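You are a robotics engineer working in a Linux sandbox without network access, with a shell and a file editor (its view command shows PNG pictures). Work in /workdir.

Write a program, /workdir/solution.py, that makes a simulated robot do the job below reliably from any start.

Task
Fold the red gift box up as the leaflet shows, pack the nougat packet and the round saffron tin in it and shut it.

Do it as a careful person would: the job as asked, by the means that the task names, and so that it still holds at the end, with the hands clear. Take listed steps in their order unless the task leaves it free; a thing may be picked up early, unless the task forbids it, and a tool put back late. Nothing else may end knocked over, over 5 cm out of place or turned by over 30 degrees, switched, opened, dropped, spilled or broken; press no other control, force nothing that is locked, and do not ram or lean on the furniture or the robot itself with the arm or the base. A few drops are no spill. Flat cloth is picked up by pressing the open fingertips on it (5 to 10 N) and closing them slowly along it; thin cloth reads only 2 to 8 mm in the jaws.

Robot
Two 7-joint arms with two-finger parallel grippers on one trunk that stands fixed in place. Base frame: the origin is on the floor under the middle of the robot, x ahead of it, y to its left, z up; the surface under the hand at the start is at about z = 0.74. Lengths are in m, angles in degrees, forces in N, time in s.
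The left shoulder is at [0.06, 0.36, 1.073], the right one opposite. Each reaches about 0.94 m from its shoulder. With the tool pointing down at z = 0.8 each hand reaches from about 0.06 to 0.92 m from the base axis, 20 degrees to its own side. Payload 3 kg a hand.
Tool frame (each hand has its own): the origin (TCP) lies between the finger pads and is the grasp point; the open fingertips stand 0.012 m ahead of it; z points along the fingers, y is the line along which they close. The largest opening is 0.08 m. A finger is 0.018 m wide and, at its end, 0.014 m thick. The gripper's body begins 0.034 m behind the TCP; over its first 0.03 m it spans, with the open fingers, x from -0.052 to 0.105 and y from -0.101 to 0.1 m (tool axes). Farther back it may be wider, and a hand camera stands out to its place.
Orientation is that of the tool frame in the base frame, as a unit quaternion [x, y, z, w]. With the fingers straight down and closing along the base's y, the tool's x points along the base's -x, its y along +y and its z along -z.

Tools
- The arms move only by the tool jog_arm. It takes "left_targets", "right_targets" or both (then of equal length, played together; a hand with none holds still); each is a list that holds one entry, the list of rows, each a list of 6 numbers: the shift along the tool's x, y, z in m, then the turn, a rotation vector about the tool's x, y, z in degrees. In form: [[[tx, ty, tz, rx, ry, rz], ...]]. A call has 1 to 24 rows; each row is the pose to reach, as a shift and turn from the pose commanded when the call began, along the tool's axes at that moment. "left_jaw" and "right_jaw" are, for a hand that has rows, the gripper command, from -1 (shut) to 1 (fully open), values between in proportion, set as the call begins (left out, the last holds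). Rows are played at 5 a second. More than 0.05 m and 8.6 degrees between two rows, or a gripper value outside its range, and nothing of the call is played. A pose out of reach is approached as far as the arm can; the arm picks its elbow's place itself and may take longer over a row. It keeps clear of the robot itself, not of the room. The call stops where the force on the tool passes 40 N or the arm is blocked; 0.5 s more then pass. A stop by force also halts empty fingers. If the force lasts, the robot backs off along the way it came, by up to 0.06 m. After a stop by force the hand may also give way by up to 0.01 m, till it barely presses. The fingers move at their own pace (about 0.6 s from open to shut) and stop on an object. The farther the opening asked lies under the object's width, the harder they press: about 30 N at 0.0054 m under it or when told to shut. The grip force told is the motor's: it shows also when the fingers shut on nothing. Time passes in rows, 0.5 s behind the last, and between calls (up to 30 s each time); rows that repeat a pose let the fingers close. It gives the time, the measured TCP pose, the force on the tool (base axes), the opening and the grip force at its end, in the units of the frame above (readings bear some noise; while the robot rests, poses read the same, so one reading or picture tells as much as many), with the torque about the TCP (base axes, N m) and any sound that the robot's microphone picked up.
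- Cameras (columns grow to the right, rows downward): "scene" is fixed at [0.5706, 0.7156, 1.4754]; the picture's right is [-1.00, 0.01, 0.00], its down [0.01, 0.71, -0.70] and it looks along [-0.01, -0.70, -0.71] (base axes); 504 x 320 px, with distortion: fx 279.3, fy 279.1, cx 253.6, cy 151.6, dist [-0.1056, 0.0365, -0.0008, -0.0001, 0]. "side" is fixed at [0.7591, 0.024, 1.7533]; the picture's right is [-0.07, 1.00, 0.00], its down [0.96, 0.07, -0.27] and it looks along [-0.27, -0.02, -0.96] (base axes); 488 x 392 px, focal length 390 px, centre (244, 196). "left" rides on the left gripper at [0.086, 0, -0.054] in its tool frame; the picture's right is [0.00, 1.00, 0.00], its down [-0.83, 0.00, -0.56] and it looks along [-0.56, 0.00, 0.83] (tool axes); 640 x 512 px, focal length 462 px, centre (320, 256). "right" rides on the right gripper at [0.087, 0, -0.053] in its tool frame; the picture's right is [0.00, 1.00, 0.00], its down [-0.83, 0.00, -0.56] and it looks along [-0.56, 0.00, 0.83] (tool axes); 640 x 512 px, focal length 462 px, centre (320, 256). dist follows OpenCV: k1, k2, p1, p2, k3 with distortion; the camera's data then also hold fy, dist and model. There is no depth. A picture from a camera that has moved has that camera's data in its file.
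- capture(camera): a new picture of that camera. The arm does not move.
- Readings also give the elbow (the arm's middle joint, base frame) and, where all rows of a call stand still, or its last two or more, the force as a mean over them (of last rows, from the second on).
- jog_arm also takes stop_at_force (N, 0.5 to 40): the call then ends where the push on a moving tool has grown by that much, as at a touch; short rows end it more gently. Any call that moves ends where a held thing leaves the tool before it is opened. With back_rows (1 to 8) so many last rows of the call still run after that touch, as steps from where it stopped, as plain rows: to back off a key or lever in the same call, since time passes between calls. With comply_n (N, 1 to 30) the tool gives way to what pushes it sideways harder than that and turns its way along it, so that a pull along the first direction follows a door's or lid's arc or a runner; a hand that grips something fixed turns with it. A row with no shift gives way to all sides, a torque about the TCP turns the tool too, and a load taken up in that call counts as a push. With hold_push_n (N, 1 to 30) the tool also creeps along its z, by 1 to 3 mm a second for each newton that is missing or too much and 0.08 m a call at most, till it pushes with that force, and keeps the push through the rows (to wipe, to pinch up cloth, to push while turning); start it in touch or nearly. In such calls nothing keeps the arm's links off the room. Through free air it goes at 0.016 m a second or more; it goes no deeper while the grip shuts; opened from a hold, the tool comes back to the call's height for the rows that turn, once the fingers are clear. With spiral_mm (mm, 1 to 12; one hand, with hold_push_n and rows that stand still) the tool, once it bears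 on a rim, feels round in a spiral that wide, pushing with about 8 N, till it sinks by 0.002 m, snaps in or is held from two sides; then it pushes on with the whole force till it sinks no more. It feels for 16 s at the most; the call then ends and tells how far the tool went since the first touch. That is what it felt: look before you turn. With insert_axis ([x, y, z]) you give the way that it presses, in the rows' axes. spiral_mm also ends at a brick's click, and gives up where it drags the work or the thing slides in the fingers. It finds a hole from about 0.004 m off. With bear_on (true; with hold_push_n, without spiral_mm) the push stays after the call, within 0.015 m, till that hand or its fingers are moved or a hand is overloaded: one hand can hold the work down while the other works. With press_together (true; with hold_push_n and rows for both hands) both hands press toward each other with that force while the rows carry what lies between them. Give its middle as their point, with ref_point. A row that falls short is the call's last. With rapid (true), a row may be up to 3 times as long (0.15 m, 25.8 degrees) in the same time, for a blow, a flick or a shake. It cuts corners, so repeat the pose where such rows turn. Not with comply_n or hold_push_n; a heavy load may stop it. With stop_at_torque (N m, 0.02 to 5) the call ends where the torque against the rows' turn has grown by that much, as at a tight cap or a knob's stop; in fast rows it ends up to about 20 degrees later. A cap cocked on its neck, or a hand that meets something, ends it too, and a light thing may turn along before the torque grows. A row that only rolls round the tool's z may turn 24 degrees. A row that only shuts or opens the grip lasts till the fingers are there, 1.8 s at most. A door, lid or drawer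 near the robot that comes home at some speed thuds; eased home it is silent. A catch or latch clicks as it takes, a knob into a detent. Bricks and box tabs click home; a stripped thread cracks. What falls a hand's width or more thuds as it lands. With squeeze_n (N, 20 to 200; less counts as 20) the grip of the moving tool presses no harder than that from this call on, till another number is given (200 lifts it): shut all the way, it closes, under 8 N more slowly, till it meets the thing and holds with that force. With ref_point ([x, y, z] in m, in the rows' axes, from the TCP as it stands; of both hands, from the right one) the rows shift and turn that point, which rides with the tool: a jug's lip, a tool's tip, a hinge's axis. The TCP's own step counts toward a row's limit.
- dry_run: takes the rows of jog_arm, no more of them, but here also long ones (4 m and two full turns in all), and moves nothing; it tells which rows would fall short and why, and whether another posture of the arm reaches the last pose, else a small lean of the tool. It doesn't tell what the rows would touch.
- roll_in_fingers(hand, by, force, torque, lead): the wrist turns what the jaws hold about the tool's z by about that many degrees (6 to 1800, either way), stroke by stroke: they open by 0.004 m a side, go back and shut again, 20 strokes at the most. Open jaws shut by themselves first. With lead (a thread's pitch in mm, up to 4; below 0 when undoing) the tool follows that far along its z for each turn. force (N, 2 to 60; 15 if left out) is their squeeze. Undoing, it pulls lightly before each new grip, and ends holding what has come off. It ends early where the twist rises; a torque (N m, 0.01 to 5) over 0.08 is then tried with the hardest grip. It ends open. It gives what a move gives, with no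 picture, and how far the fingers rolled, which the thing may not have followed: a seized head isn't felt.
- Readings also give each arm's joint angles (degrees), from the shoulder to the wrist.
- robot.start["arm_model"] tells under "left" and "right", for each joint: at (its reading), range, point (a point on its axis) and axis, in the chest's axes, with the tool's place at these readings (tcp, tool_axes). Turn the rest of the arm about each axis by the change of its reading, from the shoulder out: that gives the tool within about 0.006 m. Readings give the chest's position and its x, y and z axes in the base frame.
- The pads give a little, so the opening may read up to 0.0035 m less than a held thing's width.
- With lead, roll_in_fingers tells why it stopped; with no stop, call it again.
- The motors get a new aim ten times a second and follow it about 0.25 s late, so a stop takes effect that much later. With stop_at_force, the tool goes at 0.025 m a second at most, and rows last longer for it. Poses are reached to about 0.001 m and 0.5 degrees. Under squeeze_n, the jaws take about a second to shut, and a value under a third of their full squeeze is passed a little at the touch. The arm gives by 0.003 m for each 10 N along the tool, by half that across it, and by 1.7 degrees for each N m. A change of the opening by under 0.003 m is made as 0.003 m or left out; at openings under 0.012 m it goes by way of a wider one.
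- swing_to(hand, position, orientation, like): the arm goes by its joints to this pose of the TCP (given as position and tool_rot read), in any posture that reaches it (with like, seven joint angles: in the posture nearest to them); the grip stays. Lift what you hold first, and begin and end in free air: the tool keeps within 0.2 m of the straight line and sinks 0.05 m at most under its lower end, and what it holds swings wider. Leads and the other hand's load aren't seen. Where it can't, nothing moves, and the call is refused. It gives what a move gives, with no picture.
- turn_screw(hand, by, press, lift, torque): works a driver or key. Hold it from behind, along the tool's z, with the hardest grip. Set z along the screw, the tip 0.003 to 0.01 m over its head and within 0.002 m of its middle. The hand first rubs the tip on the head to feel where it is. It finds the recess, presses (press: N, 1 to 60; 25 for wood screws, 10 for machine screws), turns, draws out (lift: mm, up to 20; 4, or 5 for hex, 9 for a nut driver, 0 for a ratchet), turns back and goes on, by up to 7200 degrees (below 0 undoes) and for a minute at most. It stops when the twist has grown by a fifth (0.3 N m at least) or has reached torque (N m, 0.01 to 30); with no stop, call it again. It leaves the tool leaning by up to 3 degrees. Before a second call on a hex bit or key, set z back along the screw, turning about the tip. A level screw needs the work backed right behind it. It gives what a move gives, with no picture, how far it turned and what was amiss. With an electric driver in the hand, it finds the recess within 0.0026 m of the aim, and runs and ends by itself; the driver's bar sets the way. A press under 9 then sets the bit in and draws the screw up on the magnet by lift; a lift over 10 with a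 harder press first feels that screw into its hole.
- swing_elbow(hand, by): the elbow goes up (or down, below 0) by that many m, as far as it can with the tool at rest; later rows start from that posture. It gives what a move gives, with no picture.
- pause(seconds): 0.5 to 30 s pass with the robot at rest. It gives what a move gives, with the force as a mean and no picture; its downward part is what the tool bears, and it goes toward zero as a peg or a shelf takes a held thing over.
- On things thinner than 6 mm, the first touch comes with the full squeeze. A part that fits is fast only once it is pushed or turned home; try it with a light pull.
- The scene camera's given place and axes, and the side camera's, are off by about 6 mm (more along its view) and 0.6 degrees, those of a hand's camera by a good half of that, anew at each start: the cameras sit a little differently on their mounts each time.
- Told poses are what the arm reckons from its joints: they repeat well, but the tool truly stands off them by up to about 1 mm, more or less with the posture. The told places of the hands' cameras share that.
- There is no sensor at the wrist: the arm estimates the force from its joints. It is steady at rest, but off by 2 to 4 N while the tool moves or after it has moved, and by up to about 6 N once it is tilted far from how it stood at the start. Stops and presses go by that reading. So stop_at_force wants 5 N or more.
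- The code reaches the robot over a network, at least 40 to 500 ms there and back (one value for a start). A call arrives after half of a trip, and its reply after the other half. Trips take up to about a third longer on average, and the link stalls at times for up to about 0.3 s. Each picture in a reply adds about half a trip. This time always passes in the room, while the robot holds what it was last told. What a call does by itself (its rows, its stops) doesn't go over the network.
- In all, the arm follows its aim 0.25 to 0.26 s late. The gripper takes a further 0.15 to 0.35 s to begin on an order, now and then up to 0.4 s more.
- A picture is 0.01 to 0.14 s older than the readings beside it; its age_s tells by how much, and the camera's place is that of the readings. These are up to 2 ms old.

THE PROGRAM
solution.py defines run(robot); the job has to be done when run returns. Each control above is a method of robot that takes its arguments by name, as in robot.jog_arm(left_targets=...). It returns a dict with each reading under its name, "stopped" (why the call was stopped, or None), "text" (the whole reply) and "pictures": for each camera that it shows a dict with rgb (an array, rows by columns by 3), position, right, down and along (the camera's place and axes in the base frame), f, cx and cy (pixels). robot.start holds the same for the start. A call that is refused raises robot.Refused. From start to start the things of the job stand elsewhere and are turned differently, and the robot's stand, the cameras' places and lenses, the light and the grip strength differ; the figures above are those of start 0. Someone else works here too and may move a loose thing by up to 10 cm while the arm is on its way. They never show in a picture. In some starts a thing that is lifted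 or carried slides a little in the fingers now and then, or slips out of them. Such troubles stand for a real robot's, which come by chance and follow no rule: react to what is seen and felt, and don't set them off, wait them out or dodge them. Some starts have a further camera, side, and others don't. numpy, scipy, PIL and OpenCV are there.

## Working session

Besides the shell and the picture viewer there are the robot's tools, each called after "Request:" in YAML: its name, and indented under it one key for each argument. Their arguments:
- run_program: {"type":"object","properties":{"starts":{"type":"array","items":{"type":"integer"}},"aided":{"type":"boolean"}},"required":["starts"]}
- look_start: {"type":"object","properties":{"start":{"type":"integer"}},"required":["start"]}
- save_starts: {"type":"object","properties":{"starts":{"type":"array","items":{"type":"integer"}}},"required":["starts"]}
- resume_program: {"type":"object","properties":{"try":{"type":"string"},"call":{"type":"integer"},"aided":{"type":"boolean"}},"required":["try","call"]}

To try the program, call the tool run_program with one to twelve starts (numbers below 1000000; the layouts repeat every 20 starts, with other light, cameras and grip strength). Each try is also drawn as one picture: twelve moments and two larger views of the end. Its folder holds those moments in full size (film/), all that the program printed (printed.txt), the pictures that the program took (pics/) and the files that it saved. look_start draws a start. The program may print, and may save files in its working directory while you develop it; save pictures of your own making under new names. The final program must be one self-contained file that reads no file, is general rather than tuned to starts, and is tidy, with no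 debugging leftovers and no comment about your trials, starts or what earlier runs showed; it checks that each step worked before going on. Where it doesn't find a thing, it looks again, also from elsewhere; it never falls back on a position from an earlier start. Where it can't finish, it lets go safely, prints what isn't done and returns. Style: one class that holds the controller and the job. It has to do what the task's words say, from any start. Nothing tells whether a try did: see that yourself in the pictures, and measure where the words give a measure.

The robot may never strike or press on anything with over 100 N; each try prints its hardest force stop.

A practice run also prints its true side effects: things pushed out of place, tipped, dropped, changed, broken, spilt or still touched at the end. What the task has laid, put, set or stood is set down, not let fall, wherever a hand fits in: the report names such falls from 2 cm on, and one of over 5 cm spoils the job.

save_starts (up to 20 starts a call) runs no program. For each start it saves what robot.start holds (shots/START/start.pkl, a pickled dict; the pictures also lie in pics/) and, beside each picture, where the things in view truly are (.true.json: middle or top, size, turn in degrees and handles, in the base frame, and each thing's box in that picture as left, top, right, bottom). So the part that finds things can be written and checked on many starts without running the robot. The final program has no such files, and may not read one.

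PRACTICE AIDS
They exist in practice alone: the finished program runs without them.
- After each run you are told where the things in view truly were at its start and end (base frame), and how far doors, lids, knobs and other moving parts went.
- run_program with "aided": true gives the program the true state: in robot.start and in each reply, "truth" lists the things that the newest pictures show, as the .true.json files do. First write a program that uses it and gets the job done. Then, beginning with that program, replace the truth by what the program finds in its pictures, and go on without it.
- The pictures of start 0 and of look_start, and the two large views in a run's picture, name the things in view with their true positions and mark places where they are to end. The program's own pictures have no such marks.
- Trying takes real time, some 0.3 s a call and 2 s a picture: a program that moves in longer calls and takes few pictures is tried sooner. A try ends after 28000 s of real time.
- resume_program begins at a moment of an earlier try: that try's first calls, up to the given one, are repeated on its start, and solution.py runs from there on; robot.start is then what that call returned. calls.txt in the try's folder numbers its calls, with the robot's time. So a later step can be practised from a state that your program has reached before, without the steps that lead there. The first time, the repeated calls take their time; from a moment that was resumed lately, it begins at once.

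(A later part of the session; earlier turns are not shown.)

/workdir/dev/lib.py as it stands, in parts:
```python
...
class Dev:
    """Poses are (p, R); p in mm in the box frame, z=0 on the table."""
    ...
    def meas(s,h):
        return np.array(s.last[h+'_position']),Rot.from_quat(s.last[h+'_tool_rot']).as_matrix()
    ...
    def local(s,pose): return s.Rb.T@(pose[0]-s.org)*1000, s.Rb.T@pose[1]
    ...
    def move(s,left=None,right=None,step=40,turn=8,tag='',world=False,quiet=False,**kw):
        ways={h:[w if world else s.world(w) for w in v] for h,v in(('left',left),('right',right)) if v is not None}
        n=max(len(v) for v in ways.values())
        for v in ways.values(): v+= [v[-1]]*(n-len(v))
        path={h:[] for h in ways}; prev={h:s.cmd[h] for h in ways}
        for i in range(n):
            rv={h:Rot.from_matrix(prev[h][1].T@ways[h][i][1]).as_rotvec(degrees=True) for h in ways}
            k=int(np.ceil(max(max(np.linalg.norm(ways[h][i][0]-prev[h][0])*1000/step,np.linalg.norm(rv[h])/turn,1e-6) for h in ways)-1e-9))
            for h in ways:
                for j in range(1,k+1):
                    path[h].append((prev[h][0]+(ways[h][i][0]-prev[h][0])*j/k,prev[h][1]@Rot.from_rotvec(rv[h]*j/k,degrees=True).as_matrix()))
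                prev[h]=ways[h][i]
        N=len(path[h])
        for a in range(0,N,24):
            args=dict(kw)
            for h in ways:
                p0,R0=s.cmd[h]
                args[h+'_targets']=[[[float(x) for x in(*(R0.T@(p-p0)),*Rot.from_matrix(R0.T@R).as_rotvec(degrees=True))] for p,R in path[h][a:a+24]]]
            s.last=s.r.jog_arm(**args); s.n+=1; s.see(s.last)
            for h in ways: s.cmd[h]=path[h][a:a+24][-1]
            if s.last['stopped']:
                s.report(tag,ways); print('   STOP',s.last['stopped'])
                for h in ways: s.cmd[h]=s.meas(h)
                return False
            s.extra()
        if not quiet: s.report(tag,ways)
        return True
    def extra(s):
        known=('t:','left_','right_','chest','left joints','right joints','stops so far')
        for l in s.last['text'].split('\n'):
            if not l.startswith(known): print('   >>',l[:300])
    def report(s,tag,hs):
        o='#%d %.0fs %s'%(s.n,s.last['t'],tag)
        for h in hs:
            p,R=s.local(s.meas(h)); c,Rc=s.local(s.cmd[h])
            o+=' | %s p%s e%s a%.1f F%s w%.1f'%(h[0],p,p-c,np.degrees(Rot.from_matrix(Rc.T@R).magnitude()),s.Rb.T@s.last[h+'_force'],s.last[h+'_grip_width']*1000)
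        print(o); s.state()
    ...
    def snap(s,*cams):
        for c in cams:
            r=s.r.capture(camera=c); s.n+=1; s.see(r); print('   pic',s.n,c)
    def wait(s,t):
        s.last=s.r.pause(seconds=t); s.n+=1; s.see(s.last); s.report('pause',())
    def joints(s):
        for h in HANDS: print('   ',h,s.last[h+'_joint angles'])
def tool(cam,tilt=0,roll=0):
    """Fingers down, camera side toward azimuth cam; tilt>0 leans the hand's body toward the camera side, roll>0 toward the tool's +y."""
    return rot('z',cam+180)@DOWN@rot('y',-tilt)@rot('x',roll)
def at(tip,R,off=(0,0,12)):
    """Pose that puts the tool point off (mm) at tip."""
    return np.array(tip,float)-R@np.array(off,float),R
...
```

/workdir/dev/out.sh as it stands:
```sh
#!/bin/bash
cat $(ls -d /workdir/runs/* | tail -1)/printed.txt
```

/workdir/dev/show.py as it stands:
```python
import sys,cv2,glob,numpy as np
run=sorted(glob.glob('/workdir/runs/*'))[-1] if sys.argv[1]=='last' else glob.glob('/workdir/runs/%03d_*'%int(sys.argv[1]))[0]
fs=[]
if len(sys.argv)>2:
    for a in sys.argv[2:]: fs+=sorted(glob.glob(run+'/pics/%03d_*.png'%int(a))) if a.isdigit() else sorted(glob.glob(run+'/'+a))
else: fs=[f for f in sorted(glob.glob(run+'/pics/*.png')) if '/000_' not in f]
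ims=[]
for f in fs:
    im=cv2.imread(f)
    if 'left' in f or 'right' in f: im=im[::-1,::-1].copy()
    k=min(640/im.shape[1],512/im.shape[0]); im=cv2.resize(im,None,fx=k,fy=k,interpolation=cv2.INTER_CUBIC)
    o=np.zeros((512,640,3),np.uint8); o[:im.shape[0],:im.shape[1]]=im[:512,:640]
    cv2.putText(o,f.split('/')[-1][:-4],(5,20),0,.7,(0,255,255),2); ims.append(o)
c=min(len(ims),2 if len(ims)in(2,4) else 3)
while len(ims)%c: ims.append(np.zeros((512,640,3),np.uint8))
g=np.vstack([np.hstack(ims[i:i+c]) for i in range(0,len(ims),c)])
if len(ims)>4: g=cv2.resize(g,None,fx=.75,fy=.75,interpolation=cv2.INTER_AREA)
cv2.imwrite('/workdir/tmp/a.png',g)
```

Request:
run_program:
  starts: [6]
  aided: true

```text
start 6: the program ran to its end; ended at 73 s after 27 calls; force stops 0; side effects: gift box is still touched; picture: runs/010_start6/film.png
truly, at the start (base frame, m): red gift box middle [0.495, 0.1, 0.741], turned -81.0 degrees; nougat packet middle [0.489, -0.337, 0.759], turned -150.0 degrees; red gift box inside top [0.499, 0.101, 0.742], turned -81.0 degrees; round saffron tin middle [0.435, -0.257, 0.758], turned -138.0 degrees; red gift box left lid wing middle [0.65, 0.228, 0.741], turned to 0.0 degrees (shut 90.0, open 0.0); red gift box lid middle [0.665, 0.128, 0.741], turned to -0.0 degrees (shut 90.0, open 0.0); red gift box back wall middle [0.581, 0.114, 0.741], turned to -0.0 degrees (shut 90.0, open 0.0); red gift box left back ear middle [0.561, 0.221, 0.741], turned to 0.0 degrees (shut 90.0, open 0.0); gift board middle [0.464, -0.3, 0.744], turned -146.0 degrees; red gift box tuck flap middle [0.747, 0.142, 0.741], turned to -0.0 degrees (shut 90.0, open 0.0); red gift box right lid wing middle [0.683, 0.029, 0.741],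 turned to 0.0 degrees (shut 90.0, open 0.0); red gift box left outer wall middle [0.476, 0.215, 0.741], turned to -0.0 degrees (shut 90.0, open 0.0); red gift box right back ear middle [0.597, 0.007, 0.741], turned to 0.0 degrees (shut 90.0, open 0.0); red gift box left wall top middle [0.47, 0.248, 0.741], turned to 0.0 degrees (shut 90.0, open 0.0); gift box leaflet middle [0.913, 0.098, 0.873], turned -77.0 degrees; red gift box left inner wall middle [0.465, 0.281, 0.741], turned to 0.0 degrees (shut 90.0, open 0.0)
truly, at the end (base frame, m): red gift box middle [0.499, 0.102, 0.741], turned -81.0 degrees; nougat packet middle [0.489, -0.337, 0.759], turned -150.0 degrees; red gift box inside top [0.503, 0.102, 0.742], turned -81.0 degrees; red gift box back wall middle [0.585, 0.115, 0.741], turned to 0.0 degrees (shut 90.0, open 0.0); red gift box front wall middle [0.417, 0.089, 0.756], turned to 29.7 degrees (shut 90.0, open 0.0); red gift box right back ear middle [0.6, 0.008, 0.741], turned to 0.0 degrees (shut 90.0, open 0.0); red gift box left back ear middle [0.567, 0.222, 0.741], turned to 0.0 degrees (shut 90.0, open 0.0); red gift box right outer wall middle [0.517, -0.014, 0.741], turned to 0.0 degrees (shut 90.0, open 0.0); red gift box left outer wall middle [0.481, 0.217, 0.741], turned to 0.0 degrees (shut 90.0, open 0.0); red gift box left front ear middle [0.402, 0.196, 0.756], turned to 0.0 degrees (shut 90.0, open 0.0); red gift box lid middle [0.67, 0.128, 0.741], turned to -0.0 degrees (shut 90.0, open 0.0); red gift box right front ear middle [0.435, -0.018, 0.756], turned to 0.0 degrees (shut 90.0, open 0.0); red gift box left wall top middle [0.476, 0.25, 0.741], turned to -0.0 degrees (shut 90.0, open 0.0); red gift box right lid wing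 middle [0.686, 0.029, 0.741], turned to 0.0 degrees (shut 90.0, open 0.0); red gift box left lid wing middle [0.656, 0.228, 0.741], turned to 0.0 degrees (shut 90.0, open 0.0); red gift box right inner wall middle [0.527, -0.079, 0.741], turned to -0.0 degrees (shut 90.0, open 0.0)
truly, parts that move: red gift box left lid wing turns from 90 (shut) to 0 (open) degrees: 0 at the start, 0 to 0 on the way, 0 at the end; red gift box lid turns from 90 (shut) to 0 (open) degrees: -0 at the start, -0 to -0 on the way, -0 at the end; red gift box back wall turns from 90 (shut) to 0 (open) degrees: -0 at the start, -0 to 0.6 on the way, 0 at the end; red gift box left back ear turns from 90 (shut) to 0 (open) degrees: 0 at the start, 0 to 0 on the way, 0 at the end; red gift box tuck flap turns from 90 (shut) to 0 (open) degrees: -0 at the start, -0 to -0 on the way, -0 at the end; red gift box right lid wing turns from 90 (shut) to 0 (open) degrees: 0 at the start, 0 to 0 on the way, 0 at the end; red gift box left outer wall turns from 90 (shut) to 0 (open) degrees: -0 at the start, -0 to -0 on the way, 0 at the end; red gift box right back ear turns from 90 (shut) to 0 (open) degrees: 0 at the start, 0 to 0 on the way, 0 at the end
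 -40.6 -130.4   70.2] e[-0.6 -1.5  2.7] a0.4 F[-2.  -6.   9.2] w79.0
      box [-1.  4.  1.] yaw+0 tilt0 F=66 
   >> left hand out of reach, approached as far as the arm can: row 1 (row 1: the arm would meet the other arm; short by 0.005 m and 0.0 degrees)
#11 22s off | l p[ -39.6 -133.8   79.7] e[ 0.4  1.2 -4.7] a0.2 F[-0.3 -1.2 -0.7] w80.0
      box [-1.  4.  1.] yaw+0 tilt0 F=30 
   >> left hand out of reach, approached as far as the arm can: row 1 (row 1: the arm would meet the other arm; short by 0.002 m and 4.0 degrees)
#12 23s turn | l p[ -38.6 -133.5   81. ] e[-38.6  -3.5  44. ] a86.9 F[ 0.3 -1.5  1.1] w80.0
      box [-1.  4.  1.] yaw+0 tilt0 F=30 
   >> left hand out of reach, approached as far as the arm can: row 1 (row 1: the arm would meet the other arm; short by 0.022 m and 0.0 degrees)
#13 24s to 90 | l p[ -38.6 -133.6   81. ] e[-38.6 -67.8  23. ] a87.0 F[ 0.2 -1.3  1.1] w80.0
      box [-1.  4.  1.] yaw+0 tilt0 F=30 
#14 25s back | l p[-106.3 -138.3   64.7] e[-106.3   -4.3   22.7] a86.7 F[2.  0.6 2.6] w80.0
      box [-1.  4.  1.] yaw+0 tilt0 F=30 
#15 29s pause
      box [-1.  4.  1.] yaw+0 tilt0 F=30 
#16 31s to 110 | l p[ -23.  -132.5   78.4] e[-23.  -82.1  22.8] a86.7 F[ 0.9 -1.1  0.6] w80.0
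      box [-1.  4.  1.] yaw+0 tilt0 F=30 
#17 33s back | l p[-106.2 -137.7   64.9] e[-106.2   -3.7   22.9] a86.6 F[ 1.1 -0.8  1. ] w80.0
      box [-1.  4.  1.] yaw+0 tilt0 F=30 
#18 37s pause
      box [-1.  4.  1.] yaw+0 tilt0 F=30 
#19 39s to 130 | l p[  -8.8 -131.9   70.9] e[ -8.8 -95.3  22.8] a86.7 F[-2.5 -0.1  1.7] w80.0
      box [-1.  4.  1.] yaw+0 tilt0 F=30 
#20 41s back | l p[-106.8 -138.5   64.5] e[-106.8   -4.5   22.5] a86.7 F[-0.5 -0.1  1.1] w80.0
      box [-1.  4.  1.] yaw+0 tilt0 F=30 
#21 45s pause
      box [-1.  4.  1.] yaw+0 tilt0 F=30 
   >> left hand out of reach, approached as far as the arm can: row 9 (row 9: the arm would meet the other arm; short by 0.005 m and 0.0 degrees)
#22 47s to 150 | l p[  -6.9 -132.4   68.7] e[  -6.9 -106.    32.3] a86.7 F[ 0.2 -0.1  2.2] w80.0
      box [-1.  4.  1.] yaw+0 tilt0 F=30 
   >> left hand out of reach, approached as far as the arm can: row 4 (row 4: the arm would meet the other arm; short by 0.008 m and 0.0 degrees)
#23 49s back | l p[ -17.7 -132.8   80.1] e[-17.7   1.2  38.1] a86.7 F[1.2 0.  0.5] w80.0
      box [-1.  4.  1.] yaw+0 tilt0 F=30 
#24 52s pause
      box [-1.  4.  1.] yaw+0 tilt0 F=30 
   pic 25 side
   pic 26 scene
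#27 73s pause
      box [-1.  4.  1.] yaw+0 tilt0 F=30
```

```bash
cd /workdir; dev/out.sh | head -16; python3 dev/show.py last 'pics/0[1-9]*'
```

```text
#3 10s hold | r p[-0.7 41.5 16.5] e[-0.7  0.9  7.1] a0.4 F[ 5.5 -4.7 12.5] w0.0
      box [-1.  0.  1.] yaw+0 tilt0 
    left [31.4, -23.8, 14.8, 162.1, 8.8, 41.3, -42.5]
    right [33.0, 56.2, 11.8, 78.5, 0.6, 62.8, -148.2]
   pic 4 side
0.3672420229988962
#7 16s press | l p[ -40.5 -168.3   14.4] e[-0.5 -1.9  0.5] a0.4 F[-0.8 -3.1  2.6] w79.4
      box [-1.  3.  1.] yaw+0 tilt0 
#8 18s lift | l p[ -40.7 -160.9   41.8] e[-0.7 -2.2 -0.6] a0.5 F[-0.9 -5.3  0.5] w79.2
      box [-1.  4.  2.] yaw+0 tilt1 F=24 B=1 
#9 20s lift | l p[ -40.8 -148.    58.2] e[-0.8 -2.   0.6] a0.4 F[-1.9 -6.4  5.9] w78.8
      box [-1.  4.  1.] yaw+0 tilt0 F=45 
#10 21s lift | l p[ -40.6 -130.4   70.2] e[-0.6 -1.5  2.7] a0.4 F[-2.  -6.   9.2] w79.0
      box [-1.  4.  1.] yaw+0 tilt0 F=66 
   >> left hand out of reach, approached as far as the arm can: row 1 (row 1: the arm would meet the other arm; short by 0.005 m and 0.0 degrees)
#11 22s off | l p[ -39.6 -133.8   79.7] e[ 0.4  1.2 -4.7] a0.2 F[-0.3 -1.2 -0.7] w80.0Traceback (most recent call last):
  File "/workdir/dev/show.py", line 11, in <module>
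    k=min(640/im.shape[1],512/im.shape[0]); im=cv2.resize(im,None,fx=k,fy=k,interpolation=cv2.INTER_CUBIC)
              ^^^^^^^^
AttributeError: 'NoneType' object has no attribute 'shape'
```

View /workdir/tmp/a.png

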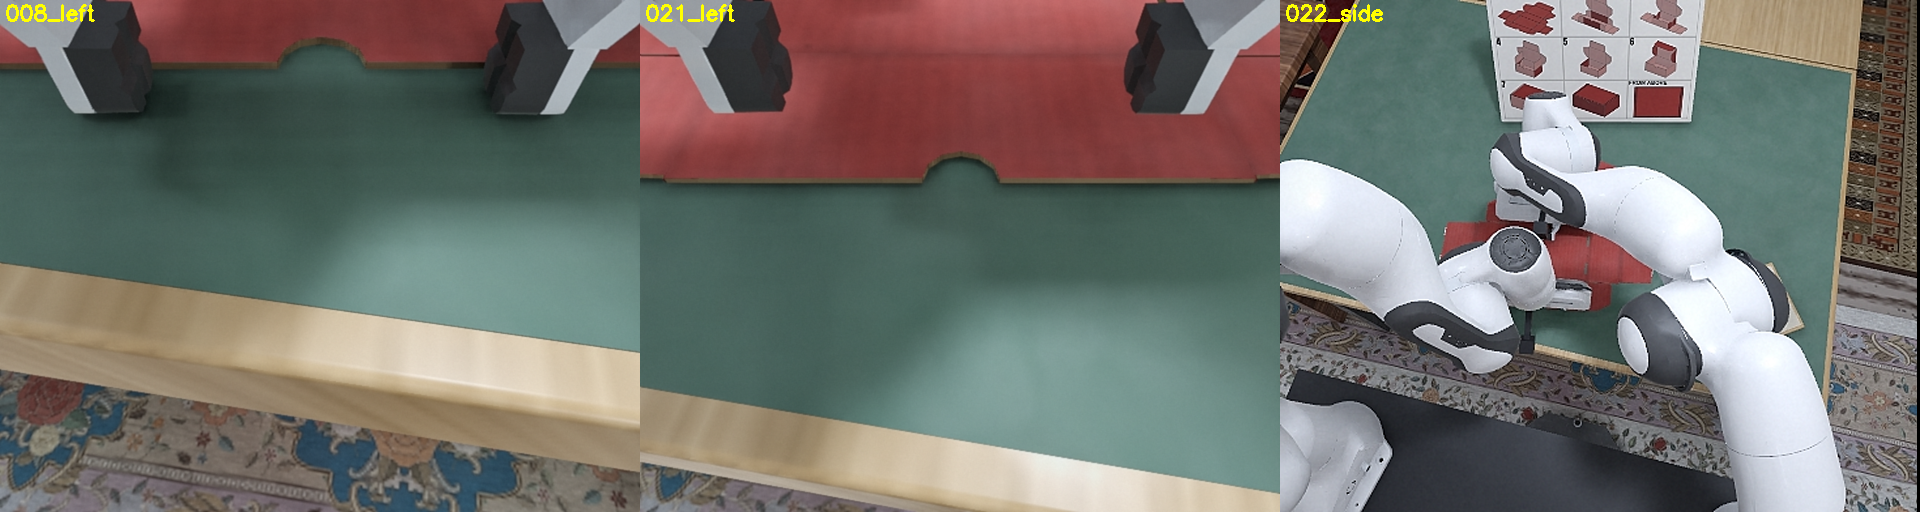

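```bash
cd /workdir; python3 dev/show.py last
```

```text
(no output)
```

View /workdir/tmp/a.png

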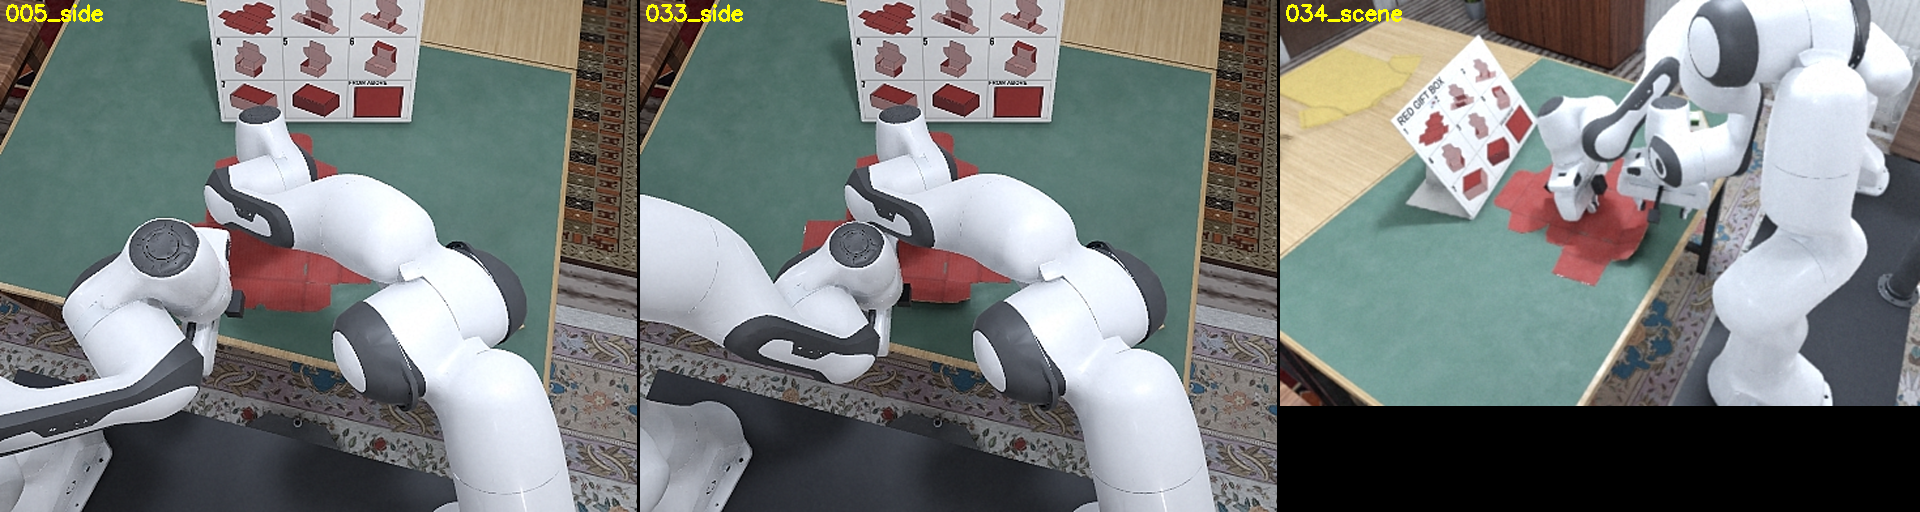

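```bash
cd /workdir; python3 - <<'E'
s=open('dev/lib.py').read()
s=s.replace("""            s.extra()
""","""            s.extra()
            if 'out of reach' in s.last['text']:
                s.report(tag,ways); s.joints(); raise SystemExit
""")
open('dev/lib.py','w').write(s)
E
cat > solution.py <<'E'
import sys; sys.path.insert(0,'/workdir')
from dev.lib import *
def run(robot):
    d=Dev(robot)
    Rr=tool(90,20)
    d.move(right=[at((0,-250,200),tool(180))],left=[at((0,100,200),tool(135))],left_jaw=-1,quiet=True)
    d.move(left=[at((0,45,150),Rr),at((0,45,8),Rr,(9,0,12))],quiet=True)
    d.move(left=[at((0,45,-7),Rr,(9,0,12))],step=2,tag='hold'); d.joints()
    d.snap('side','left')
    R=tool(180,0,2); off=np.array((0,54,12.)); x=-40
    y0=(d.Rb.T@(d.now['red gift box']['centre']-d.org)*1000)[1]
    d.move(right=[at((x,y0-124,60),R,off),at((x,y0-124,4),R,off)],quiet=True)
    d.move(right=[at((x,y0-124,-1),R,off)],step=1.5,quiet=True)
    p,Rm=d.local(d.meas('right')); z=(p+Rm@off)[2]; print(z)
    def edge(a,r,roll=2): return at((x,y0-56-r*np.cos(np.radians(a)),z-.3+r*np.sin(np.radians(a))),tool(180,0,roll),off)
    d.move(right=[edge(0,64),edge(0,57)],step=2,tag='press')
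    d.move(right=[edge(a,57) for a in(3,6,10,15,20,25,30,35,40,45,50,55,60,65,70)],tag='lift')
    d.move(right=[edge(70,75)],tag='off')
    Rp=tool(-90)
    def face(a,r): return at((0,y0-56-r*np.cos(np.radians(a))-np.sin(np.radians(a)),1+r*np.sin(np.radians(a))-np.cos(np.radians(a))),Rp,(-9,0,12))
    d.move(right=[at((0,-150,80),tool(180)),at((0,-150,80),Rp),at((0,-130,20),Rp)],tag='turn')
    for top in(90,110,130,150):
        d.move(right=[at((0,-100,22),Rp,(-9,0,12))]+[face(a,45) for a in range(60,top+1,10)],tag='to %d'%top)
        d.move(right=[face(a,45) for a in range(top,59,-10)]+[at((0,-125,22),Rp,(-9,0,12))],tag='back')
    d.wait(10)
    d.snap('side','scene')
E
```

```text
(no output)
```

Request:
run_program:
  starts: [13]
  aided: true

```text
start 13: the program ran to its end; ended at 27 s after 12 calls; force stops 1, the hardest at 40 N; side effects: gift box is still touched; picture: runs/011_start13/film.png
truly, at the start (base frame, m): red gift box middle [0.472, 0.203, 0.741], turned -7.0 degrees; nougat packet middle [0.494, -0.176, 0.759], turned 118.0 degrees; red gift box inside top [0.473, 0.207, 0.742], turned -7.0 degrees; round saffron tin middle [0.576, -0.125, 0.758], turned 130.0 degrees; gift board middle [0.532, -0.152, 0.744], turned 122.0 degrees; red gift box back wall middle [0.483, 0.29, 0.741], turned to -0.0 degrees (shut 90.0, open 0.0); red gift box lid middle [0.494, 0.375, 0.741], turned to 0.0 degrees (shut 90.0, open 0.0); red gift box right back ear middle [0.59, 0.274, 0.741], turned to 0.0 degrees (shut 90.0, open 0.0); red gift box left back ear middle [0.376, 0.302, 0.741], turned to 0.0 degrees (shut 90.0, open 0.0); red gift box right lid wing middle [0.595, 0.363, 0.741], turned to 0.0 degrees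 (shut 90.0, open 0.0); red gift box right outer wall middle [0.588, 0.188, 0.741], turned to -0.0 degrees (shut 90.0, open 0.0); red gift box left lid wing middle [0.395, 0.389, 0.741], turned to 0.0 degrees (shut 90.0, open 0.0); red gift box right front ear middle [0.568, 0.105, 0.741], turned to -0.0 degrees (shut 90.0, open 0.0); red gift box left outer wall middle [0.356, 0.218, 0.741], turned to -0.0 degrees (shut 90.0, open 0.0); red gift box right wall top middle [0.621, 0.184, 0.741], turned to 0.0 degrees (shut 90.0, open 0.0); red gift box tuck flap middle [0.505, 0.457, 0.741], turned to -0.0 degrees (shut 90.0, open 0.0)
truly, at the end (base frame, m): red gift box middle [0.474, 0.211, 0.741], turned -8.0 degrees; nougat packet middle [0.494, -0.176, 0.759], turned 118.0 degrees; red gift box inside top [0.475, 0.215, 0.742], turned -8.0 degrees; round saffron tin middle [0.576, -0.125, 0.758], turned 130.0 degrees; red gift box front wall middle [0.462, 0.127, 0.75], turned to 16.5 degrees (shut 90.0, open 0.0); red gift box back wall middle [0.487, 0.297, 0.741], turned to -0.0 degrees (shut 90.0, open 0.0); red gift box right front ear middle [0.569, 0.112, 0.749], turned to 0.0 degrees (shut 90.0, open 0.0); red gift box left front ear middle [0.355, 0.144, 0.749], turned to 0.0 degrees (shut 90.0, open 0.0); red gift box left back ear middle [0.38, 0.311, 0.741], turned to 0.0 degrees (shut 90.0, open 0.0); red gift box left outer wall middle [0.359, 0.228, 0.741], turned to 0.0 degrees (shut 90.0, open 0.0); red gift box right back ear middle [0.594, 0.28, 0.741], turned to 0.0 degrees (shut 90.0, open 0.0); red gift box right outer wall middle [0.59, 0.194, 0.741], turned to 0.0 degrees (shut 90.0, open 0.0); red gift box lid middle [0.5, 0.382,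 0.741], turned to 0.0 degrees (shut 90.0, open 0.0); red gift box left wall top middle [0.326, 0.233, 0.741], turned to -0.0 degrees (shut 90.0, open 0.0); red gift box right wall top middle [0.623, 0.189, 0.741], turned to -0.0 degrees (shut 90.0, open 0.0); red gift box left lid wing middle [0.4, 0.398, 0.741], turned to 0.0 degrees (shut 90.0, open 0.0)
truly, parts that move: red gift box back wall turns from 90 (shut) to 0 (open) degrees: -0 at the start, -0 to -0 on the way, -0 at the end; red gift box lid turns from 90 (shut) to 0 (open) degrees: 0 at the start, 0 to 0 on the way, 0 at the end; red gift box right back ear turns from 90 (shut) to 0 (open) degrees: 0 at the start, 0 to 0 on the way, 0 at the end; red gift box left back ear turns from 90 (shut) to 0 (open) degrees: 0 at the start, 0 to 0 on the way, 0 at the end; red gift box right lid wing turns from 90 (shut) to 0 (open) degrees: 0 at the start, 0 to 0 on the way, 0 at the end; red gift box right outer wall turns from 90 (shut) to 0 (open) degrees: -0 at the start, -0 to -0 on the way, 0 at the end; red gift box left lid wing turns from 90 (shut) to 0 (open) degrees: 0 at the start, 0 to 0 on the way, 0 at the end; red gift box right front ear turns from 90 (shut) to 0 (open) degrees: -0 at the start, -0 to -0 on the way, 0 at the end
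#3 8s hold | l p[ 0.4 40.8 16.3] e[0.4 0.1 8.9] a0.4 F[-7.  -2.1 24.7] w0.0
      box [0. 0. 1.] yaw+0 tilt0 
    left [15.3, 24.4, 0.7, 141.8, 62.7, 21.8, -141.4]
    right [24.5, 1.0, 15.0, 136.7, -0.4, 42.5, 46.9]
   pic 4 side
   pic 5 left
-0.024783299840994033
#8 16s press | r p[ -40.  -169.7   14.3] e[-0.  -3.2  0.7] a0.3 F[ 0.  -1.1 -0.1] w80.0
      box [1. 3. 1.] yaw-1 tilt0 
   STOP stopped in row 7 (left hand): the force on the tool passed its limit at 40 N (the readings are from after the stop); the commanded pose is now the measured one
#9 20s lift | r p[ -39.8 -128.5   66.5] e[ 0.2  0.5 -0.6] a0.3 F[ 1.3 -1.5 -1.6] w80.0
      box [1. 8. 1.] yaw-1 tilt0 F=16 
#10 21s off | r p[ -40.  -135.7   83.5] e[ 0.  -0.5 -0.5] a0.3 F[ 0.1 -0.2 -1.6] w80.0
      box [1. 8. 1.] yaw-1 tilt0 F=16 
#11 25s turn | r p[  -0.1 -130.5   31.7] e[-0.1 -0.5 -0.3] a0.3 F[-0.4 -0.6 -1. ] w80.0
      box [1. 8. 1.] yaw-1 tilt0 F=16 
   >> right hand out of reach, approached as far as the arm can: row 2 (row 2: the arm would meet the other arm; short by 0.017 m and 0.0 degrees)
#12 27s to 90 | r p[   0.6 -101.1   40.1] e[  0.6 -35.1 -17.9] a0.3 F[ 1.1 -0.7 -0.6] w80.0
      box [1. 8. 1.] yaw-1 tilt0 F=16 
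    left [15.3, 24.3, 0.7, 141.8, 62.4, 21.8, -141.2]
    right [24.1, 41.0, 25.0, 110.7, -29.5, 34.7, -14.4]
```

```bash
cd /workdir; cat > solution.py <<'E'
import sys; sys.path.insert(0,'/workdir')
from dev.lib import *
def run(robot):
    d=Dev(robot)
    Rr=tool(180,0,0)
    d.move(right=[at((0,-250,200),tool(180))],left=[at((0,200,200),tool(180))],left_jaw=-1,quiet=True)
    d.move(left=[at((0,260,8),Rr)],quiet=True)
    d.move(left=[at((0,260,-3),Rr)],step=2,tag='hold'); d.joints()
    d.snap('side')
    R=tool(180,0,2); off=np.array((0,54,12.)); x=-25
    y0=(d.Rb.T@(d.now['red gift box']['centre']-d.org)*1000)[1]
    d.move(right=[at((x,y0-124,60),R,off),at((x,y0-124,4),R,off)],quiet=True)
    d.move(right=[at((x,y0-124,-1),R,off)],step=1.5,quiet=True)
    p,Rm=d.local(d.meas('right')); z=(p+Rm@off)[2]; print(z)
    def edge(a,r,roll=2): return at((x,y0-56-r*np.cos(np.radians(a)),z-.3+r*np.sin(np.radians(a))),tool(180,0,roll),off)
    d.move(right=[edge(0,64),edge(0,57)],step=2,tag='press')
    d.move(right=[edge(a,57) for a in(3,6,10,15,20,25,30)],tag='lift')
    d.move(right=[edge(a,57) for a in(35,40,45,50,55,60,65,70)],tag='lift')
    d.move(right=[edge(a,57) for a in(75,80,85,90)],tag='lift')
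    d.move(right=[edge(90,75),edge(60,80)],tag='off')
    for top in(100,110,120,130,140,160):
        y0=(d.Rb.T@(d.now['red gift box']['centre']-d.org)*1000)[1]
        a0=d.now['red gift box front wall']['now']
        d.move(right=[edge(a0-25,75),edge(a0-15,52)]+[edge(a,r) for a,r in zip(np.linspace(a0-5,top,8),np.linspace(55,45,8))],tag='to %d'%top)
        d.move(right=[edge(a,45) for a in range(top,top-60,-10)]+[edge(top-65,75)],tag='back')
    d.wait(20)
    d.snap('side','scene')
E
```

```text
(no output)
```

Request:
run_program:
  starts: [13]
  aided: true

```text
start 13: the program ran to its end; ended at 76 s after 26 calls; force stops 0; side effects: gift box flap is still touched; picture: runs/012_start13/film.png
truly, at the start (base frame, m): red gift box middle [0.472, 0.203, 0.741], turned -7.0 degrees; nougat packet middle [0.494, -0.176, 0.759], turned 118.0 degrees; red gift box inside top [0.473, 0.207, 0.742], turned -7.0 degrees; round saffron tin middle [0.576, -0.125, 0.758], turned 130.0 degrees; gift board middle [0.532, -0.152, 0.744], turned 122.0 degrees; red gift box back wall middle [0.483, 0.29, 0.741], turned to -0.0 degrees (shut 90.0, open 0.0); red gift box lid middle [0.494, 0.375, 0.741], turned to 0.0 degrees (shut 90.0, open 0.0); red gift box right back ear middle [0.59, 0.274, 0.741], turned to 0.0 degrees (shut 90.0, open 0.0); red gift box left back ear middle [0.376, 0.302, 0.741], turned to 0.0 degrees (shut 90.0, open 0.0); red gift box right lid wing middle [0.595, 0.363, 0.741], turned to 0.0 degrees (shut 90.0, open 0.0); red gift box right outer wall middle [0.588, 0.188, 0.741], turned to -0.0 degrees (shut 90.0, open 0.0); red gift box left lid wing middle [0.395, 0.389, 0.741], turned to 0.0 degrees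 (shut 90.0, open 0.0); red gift box right front ear middle [0.568, 0.105, 0.741], turned to -0.0 degrees (shut 90.0, open 0.0); red gift box left outer wall middle [0.356, 0.218, 0.741], turned to -0.0 degrees (shut 90.0, open 0.0); red gift box right wall top middle [0.621, 0.184, 0.741], turned to 0.0 degrees (shut 90.0, open 0.0); red gift box tuck flap middle [0.505, 0.457, 0.741], turned to -0.0 degrees (shut 90.0, open 0.0)
truly, at the end (base frame, m): red gift box middle [0.473, 0.205, 0.741], turned -8.0 degrees; nougat packet middle [0.494, -0.176, 0.759], turned 118.0 degrees; red gift box inside top [0.473, 0.209, 0.742], turned -8.0 degrees; round saffron tin middle [0.576, -0.125, 0.758], turned 130.0 degrees; red gift box tuck flap middle [0.507, 0.458, 0.741], turned to -0.0 degrees (shut 90.0, open 0.0); red gift box front wall middle [0.465, 0.145, 0.771], turned to 82.2 degrees (shut 90.0, open 0.0); red gift box lid middle [0.496, 0.376, 0.741], turned to 0.0 degrees (shut 90.0, open 0.0); red gift box left front ear middle [0.357, 0.157, 0.77], turned to -6.1 degrees (shut 90.0, open 0.0); red gift box left lid wing middle [0.396, 0.391, 0.741], turned to 0.0 degrees (shut 90.0, open 0.0); red gift box right lid wing middle [0.596, 0.364, 0.741], turned to 0.0 degrees (shut 90.0, open 0.0); red gift box right front ear middle [0.572, 0.128, 0.77], turned to -6.1 degrees (shut 90.0, open 0.0); red gift box left outer wall middle [0.357, 0.22, 0.741], turned to -0.0 degrees (shut 90.0, open 0.0); red gift box back wall middle [0.484, 0.291, 0.741], turned to -0.0 degrees (shut 90.0, open 0.0); red gift box left wall top middle [0.324, 0.225, 0.741], turned to 0.0 degrees (shut 90.0, open 0.0); red gift box right outer wall middle [0.589, 0.189, 0.741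], turned to -0.0 degrees (shut 90.0, open 0.0); red gift box left back ear middle [0.377, 0.304, 0.741], turned to 0.0 degrees (shut 90.0, open 0.0)
truly, parts that move: red gift box back wall turns from 90 (shut) to 0 (open) degrees: -0 at the start, -0 to 1.1 on the way, -0 at the end; red gift box lid turns from 90 (shut) to 0 (open) degrees: 0 at the start, 0 to 0 on the way, 0 at the end; red gift box right back ear turns from 90 (shut) to 0 (open) degrees: 0 at the start, 0 to 0 on the way, 0 at the end; red gift box left back ear turns from 90 (shut) to 0 (open) degrees: 0 at the start, 0 to 0 on the way, 0 at the end; red gift box right lid wing turns from 90 (shut) to 0 (open) degrees: 0 at the start, 0 to 0 on the way, 0 at the end; red gift box right outer wall turns from 90 (shut) to 0 (open) degrees: -0 at the start, -0 to 0.1 on the way, -0 at the end; red gift box left lid wing turns from 90 (shut) to 0 (open) degrees: 0 at the start, 0 to 0 on the way, 0 at the end; red gift box right front ear turns from 90 (shut) to 0 (open) degrees: -0 at the start, -9.5 to -0 on the way, -6.1 at the end
-1.  13.6] w0.0
      box [0. 0. 1.] yaw+0 tilt0 
    left [-8.8, 25.9, -2.8, 142.8, 6.4, 11.5, -24.5]
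    right [24.5, 0.9, 15.0, 136.9, -0.1, 42.1, 46.4]
   pic 4 side
-0.031508997028277363
#7 13s press | r p[ -24.8 -169.2   14.1] e[ 0.2 -2.6  0.6] a0.3 F[-1.3 -8.4  2.2] w78.9
      box [1. 1. 1.] yaw-1 tilt0 
#8 15s lift | r p[ -25.1 -162.4   42.1] e[-0.1 -3.5  0.1] a0.6 F[-0.3 -8.8 -0.2] w78.9
      box [1. 2. 2.] yaw-1 tilt1 F=23 B=1 
#9 18s lift | r p[ -24.8 -128.8   71.1] e[0.2 0.3 4. ] a0.8 F[-1.8 -5.5  6.9] w79.2
      box [1. 2. 1.] yaw-1 tilt0 F=69 
#10 20s lift | r p[ -24.4 -108.3   75.3] e[0.6 1.3 4.8] a1.0 F[-0.1 -2.   7.2] w79.8
      box [1. 2. 1.] yaw-1 tilt0 F=89 
#11 21s off | r p[ -25.2 -149.    83.7] e[-0.2  0.6  0.9] a0.2 F[ 0.4 -0.1 -1.1] w80.0
      box [1. 2. 1.] yaw-1 tilt0 F=43 
#12 24s to 100 | r p[-25.4 -99.4  58.4] e[-0.4  0.2  0.5] a0.2 F[ 0.1 -1.1  1.3] w79.8
      box [1. 2. 1.] yaw-1 tilt0 F=102 
#13 27s back | r p[ -25.  -168.7   56.1] e[-0.   0.2 -0.5] a0.2 F[ 0.8 -0.1 -0.9] w80.0
      box [1. 2. 1.] yaw-1 tilt0 F=51 
#14 30s to 110 | r p[-25.  -92.1  56.5] e[ 0.  -0.1  0.7] a0.2 F[ 0.7 -2.9  0.2] w79.8
      box [1. 2. 1.] yaw-1 tilt0 F=112 
#15 32s back | r p[ -25.2 -160.9   66.8] e[-0.2 -0.4  0.2] a0.2 F[ 0.6 -0.  -1.4] w80.0
      box [1. 2. 1.] yaw-1 tilt0 F=57 
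#16 36s to 120 | r p[-25.5 -84.9  53.3] e[-0.5 -0.   0.8] a0.3 F[ 1.9 -1.6  2.5] w80.0
      box [1. 2. 1.] yaw-1 tilt0 F=122 
#17 38s back | r p[ -24.9 -150.7   75.6] e[ 0.1 -0.2  0.6] a0.2 F[ 1.2 -0.1 -1.8] w80.0
      box [1. 2. 1.] yaw-1 tilt0 F=63 
#18 41s to 130 | r p[-25.4 -78.9  49.2] e[-0.4 -0.4  1.2] a0.3 F[ 2.  -1.8  1.6] w80.0
      box [1. 2. 1.] yaw-1 tilt0 F=132 
#19 43s back | r p[ -26.1 -139.4   81.6] e[-1.1 -0.3  0.1] a0.2 F[ 0.7 -0.1 -1.9] w80.0
      box [1. 2. 1.] yaw-1 tilt0 F=70 
#20 46s to 140 | r p[-25.4 -72.9  44.2] e[-0.4  0.   1.7] a0.2 F[ 0.9 -3.5  2.8] w79.8
      box [1. 2. 1.] yaw-1 tilt0 F=141 LFe=-2 RFe=-2 
#21 48s back | r p[ -25.1 -127.5   86.5] e[-0.1 -0.7  0.5] a0.2 F[ 1.3  0.8 -0.9] w80.0
      box [1. 2. 1.] yaw-1 tilt0 F=76 LFe=-1 RFe=-1 
#22 52s to 160 | r p[-25.3 -65.1  36.1] e[-0.3  0.1  7.2] a1.4 F[ -2.6 -11.   15.5] w78.6
      box [1. 2. 1.] yaw-1 tilt0 F=151 LFe=-10 RFe=-10 
#23 54s back | r p[ -25.  -101.3   88.5] e[-0.  -0.4  0.2] a0.2 F[ 1.2 -0.4 -0.6] w80.0
      box [1. 2. 1.] yaw-1 tilt0 F=83 LFe=-6 RFe=-6 
#24 75s pause
      box [1. 2. 1.] yaw-1 tilt0 F=82 LFe=-6 RFe=-6 
   pic 25 side
   pic 26 scene
```

```bash
cd /workdir; cat > solution.py <<'E'
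import sys; sys.path.insert(0,'/workdir')
from dev.lib import *
def run(robot):
    d=Dev(robot)
    x=-25
    def edge(a,r): return at((x,-56-r*np.cos(np.radians(a)),r*np.sin(np.radians(a))),tool(180,0,0),(0,54,12))
    def inner(a,r): return at((x,-56-r*np.cos(np.radians(a)),r*np.sin(np.radians(a))),tool(180,0,0),(0,40,12))
    F=lambda: d.now['red gift box front wall']['now']
    d.move(right=[edge(95,90)],quiet=True)
    for low in(65,50,35,20):
        d.move(right=[inner(115,75),inner(105,50)]+[inner(a,50) for a in np.linspace(100,low,8)],quiet=True); a=F()
        d.move(right=[inner(a,50) for a in np.linspace(low,100,8)]+[inner(110,75)],quiet=True); print('down to',a,'rest',F())
    d.move(right=[edge(80,85),edge(40,85)],quiet=True)
    for top,t in((90,0),(90,0),(90,5),(90,25),(90,25),(120,0),(120,25)):
        a0=F()
        d.move(right=[edge(a0-25,75),edge(a0-15,52)]+[edge(a,r) for a,r in zip(np.linspace(a0-5,top,8),np.linspace(55,45,8))],quiet=True); a=F()
        if t: d.last=robot.pause(seconds=t)
        d.move(right=[edge(a,45) for a in range(top,top-50,-10)]+[edge(top-65,75)],quiet=True); print('up to',a,'for',t,'rest',F())
    d.wait(20)
E
```

```text
(no output)
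```

Request:
resume_program:
  try: "012_start13"
  call: 24
  aided: true

```text
start 13: the program ran to its end; ended at 244 s after 29 calls; force stops 0; side effects: gift box flap is still touched; picture: runs/013_start13/film.png
truly, at the start (base frame, m): red gift box middle [0.472, 0.203, 0.741], turned -7.0 degrees; nougat packet middle [0.494, -0.176, 0.759], turned 118.0 degrees; red gift box inside top [0.473, 0.207, 0.742], turned -7.0 degrees; round saffron tin middle [0.576, -0.125, 0.758], turned 130.0 degrees; gift board middle [0.532, -0.152, 0.744], turned 122.0 degrees; red gift box back wall middle [0.483, 0.29, 0.741], turned to -0.0 degrees (shut 90.0, open 0.0); red gift box lid middle [0.494, 0.375, 0.741], turned to 0.0 degrees (shut 90.0, open 0.0); red gift box right back ear middle [0.59, 0.274, 0.741], turned to 0.0 degrees (shut 90.0, open 0.0); red gift box left back ear middle [0.376, 0.302, 0.741], turned to 0.0 degrees (shut 90.0, open 0.0); red gift box right lid wing middle [0.595, 0.363, 0.741], turned to 0.0 degrees (shut 90.0, open 0.0); red gift box right outer wall middle [0.588, 0.188, 0.741], turned to -0.0 degrees (shut 90.0, open 0.0); red gift box left lid wing middle [0.395, 0.389, 0.741], turned to 0.0 degrees (shut 90.0, open 0.0); red gift box right front ear middle [0.568, 0.105, 0.741], turned to -0.0 degrees (shut 90.0, open 0.0); red gift box left outer wall middle [0.356, 0.218, 0.741], turned to -0.0 degrees (shut 90.0, open 0.0); red gift box right wall top middle [0.621, 0.184, 0.741], turned to 0.0 degrees (shut 90.0, open 0.0); red gift box tuck flap middle [0.505, 0.457, 0.741], turned to -0.0 degrees (shut 90.0, open 0.0)
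truly, at the end (base frame, m): red gift box middle [0.473, 0.204, 0.741], turned -8.0 degrees; nougat packet middle [0.494, -0.176, 0.759], turned 118.0 degrees; red gift box inside top [0.473, 0.208, 0.742], turned -8.0 degrees; round saffron tin middle [0.576, -0.125, 0.758], turned 130.0 degrees; red gift box tuck flap middle [0.507, 0.458, 0.741], turned to -0.0 degrees (shut 90.0, open 0.0); red gift box lid middle [0.496, 0.376, 0.741], turned to -0.0 degrees (shut 90.0, open 0.0); red gift box front wall middle [0.463, 0.135, 0.768], turned to 63.0 degrees (shut 90.0, open 0.0); red gift box left front ear middle [0.356, 0.149, 0.767], turned to -3.5 degrees (shut 90.0, open 0.0); red gift box left lid wing middle [0.396, 0.39, 0.741], turned to 0.0 degrees (shut 90.0, open 0.0); red gift box right lid wing middle [0.596, 0.363, 0.741], turned to 0.0 degrees (shut 90.0, open 0.0); red gift box right front ear middle [0.57, 0.12, 0.767], turned to -3.5 degrees (shut 90.0, open 0.0); red gift box back wall middle [0.484, 0.291, 0.741], turned to -0.0 degrees (shut 90.0, open 0.0); red gift box left outer wall middle [0.357, 0.22, 0.741], turned to 0.0 degrees (shut 90.0, open 0.0); red gift box left back ear middle [0.377, 0.303, 0.741], turned to 0.0 degrees (shut 90.0, open 0.0); red gift box right back ear middle [0.591, 0.275, 0.741], turned to 0.0 degrees (shut 90.0, open 0.0); red gift box left wall top middle [0.324, 0.225, 0.741], turned to -0.0 degrees (shut 90.0, open 0.0)
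truly, parts that move: red gift box back wall turns from 90 (shut) to 0 (open) degrees: -0 at the start, -0.3 to 1.1 on the way, -0 at the end; red gift box lid turns from 90 (shut) to 0 (open) degrees: 0 at the start, 0 to 0 on the way, -0 at the end; red gift box right back ear turns from 90 (shut) to 0 (open) degrees: 0 at the start, 0 to 0 on the way, 0 at the end; red gift box left back ear turns from 90 (shut) to 0 (open) degrees: 0 at the start, 0 to 0 on the way, 0 at the end; red gift box right lid wing turns from 90 (shut) to 0 (open) degrees: 0 at the start, 0 to 0 on the way, 0 at the end; red gift box right outer wall turns from 90 (shut) to 0 (open) degrees: -0 at the start, -0 to 0.1 on the way, 0 at the end; red gift box left lid wing turns from 90 (shut) to 0 (open) degrees: 0 at the start, 0 to 0 on the way, 0 at the end; red gift box right front ear turns from 90 (shut) to 0 (open) degrees: -0 at the start, -9.5 to -0 on the way, -3.5 at the end
down to 64.1 rest 64.2
down to 49.4 rest 64.2
down to 34.2 rest 61.3
down to 18.3 rest 45.1
up to 92.5 for 0 rest 62.7
up to 92.8 for 0 rest 61.4
up to 94.4 for 5 rest 63.0
up to 94.5 for 25 rest 63.1
up to 92.9 for 25 rest 62.3
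up to 123.2 for 0 rest 63.5
up to 123.1 for 25 rest 63.4
#25 244s pause
      box [ 0. -1.  1.] yaw+0 tilt0 F=63 LFe=-4 RFe=-4
```

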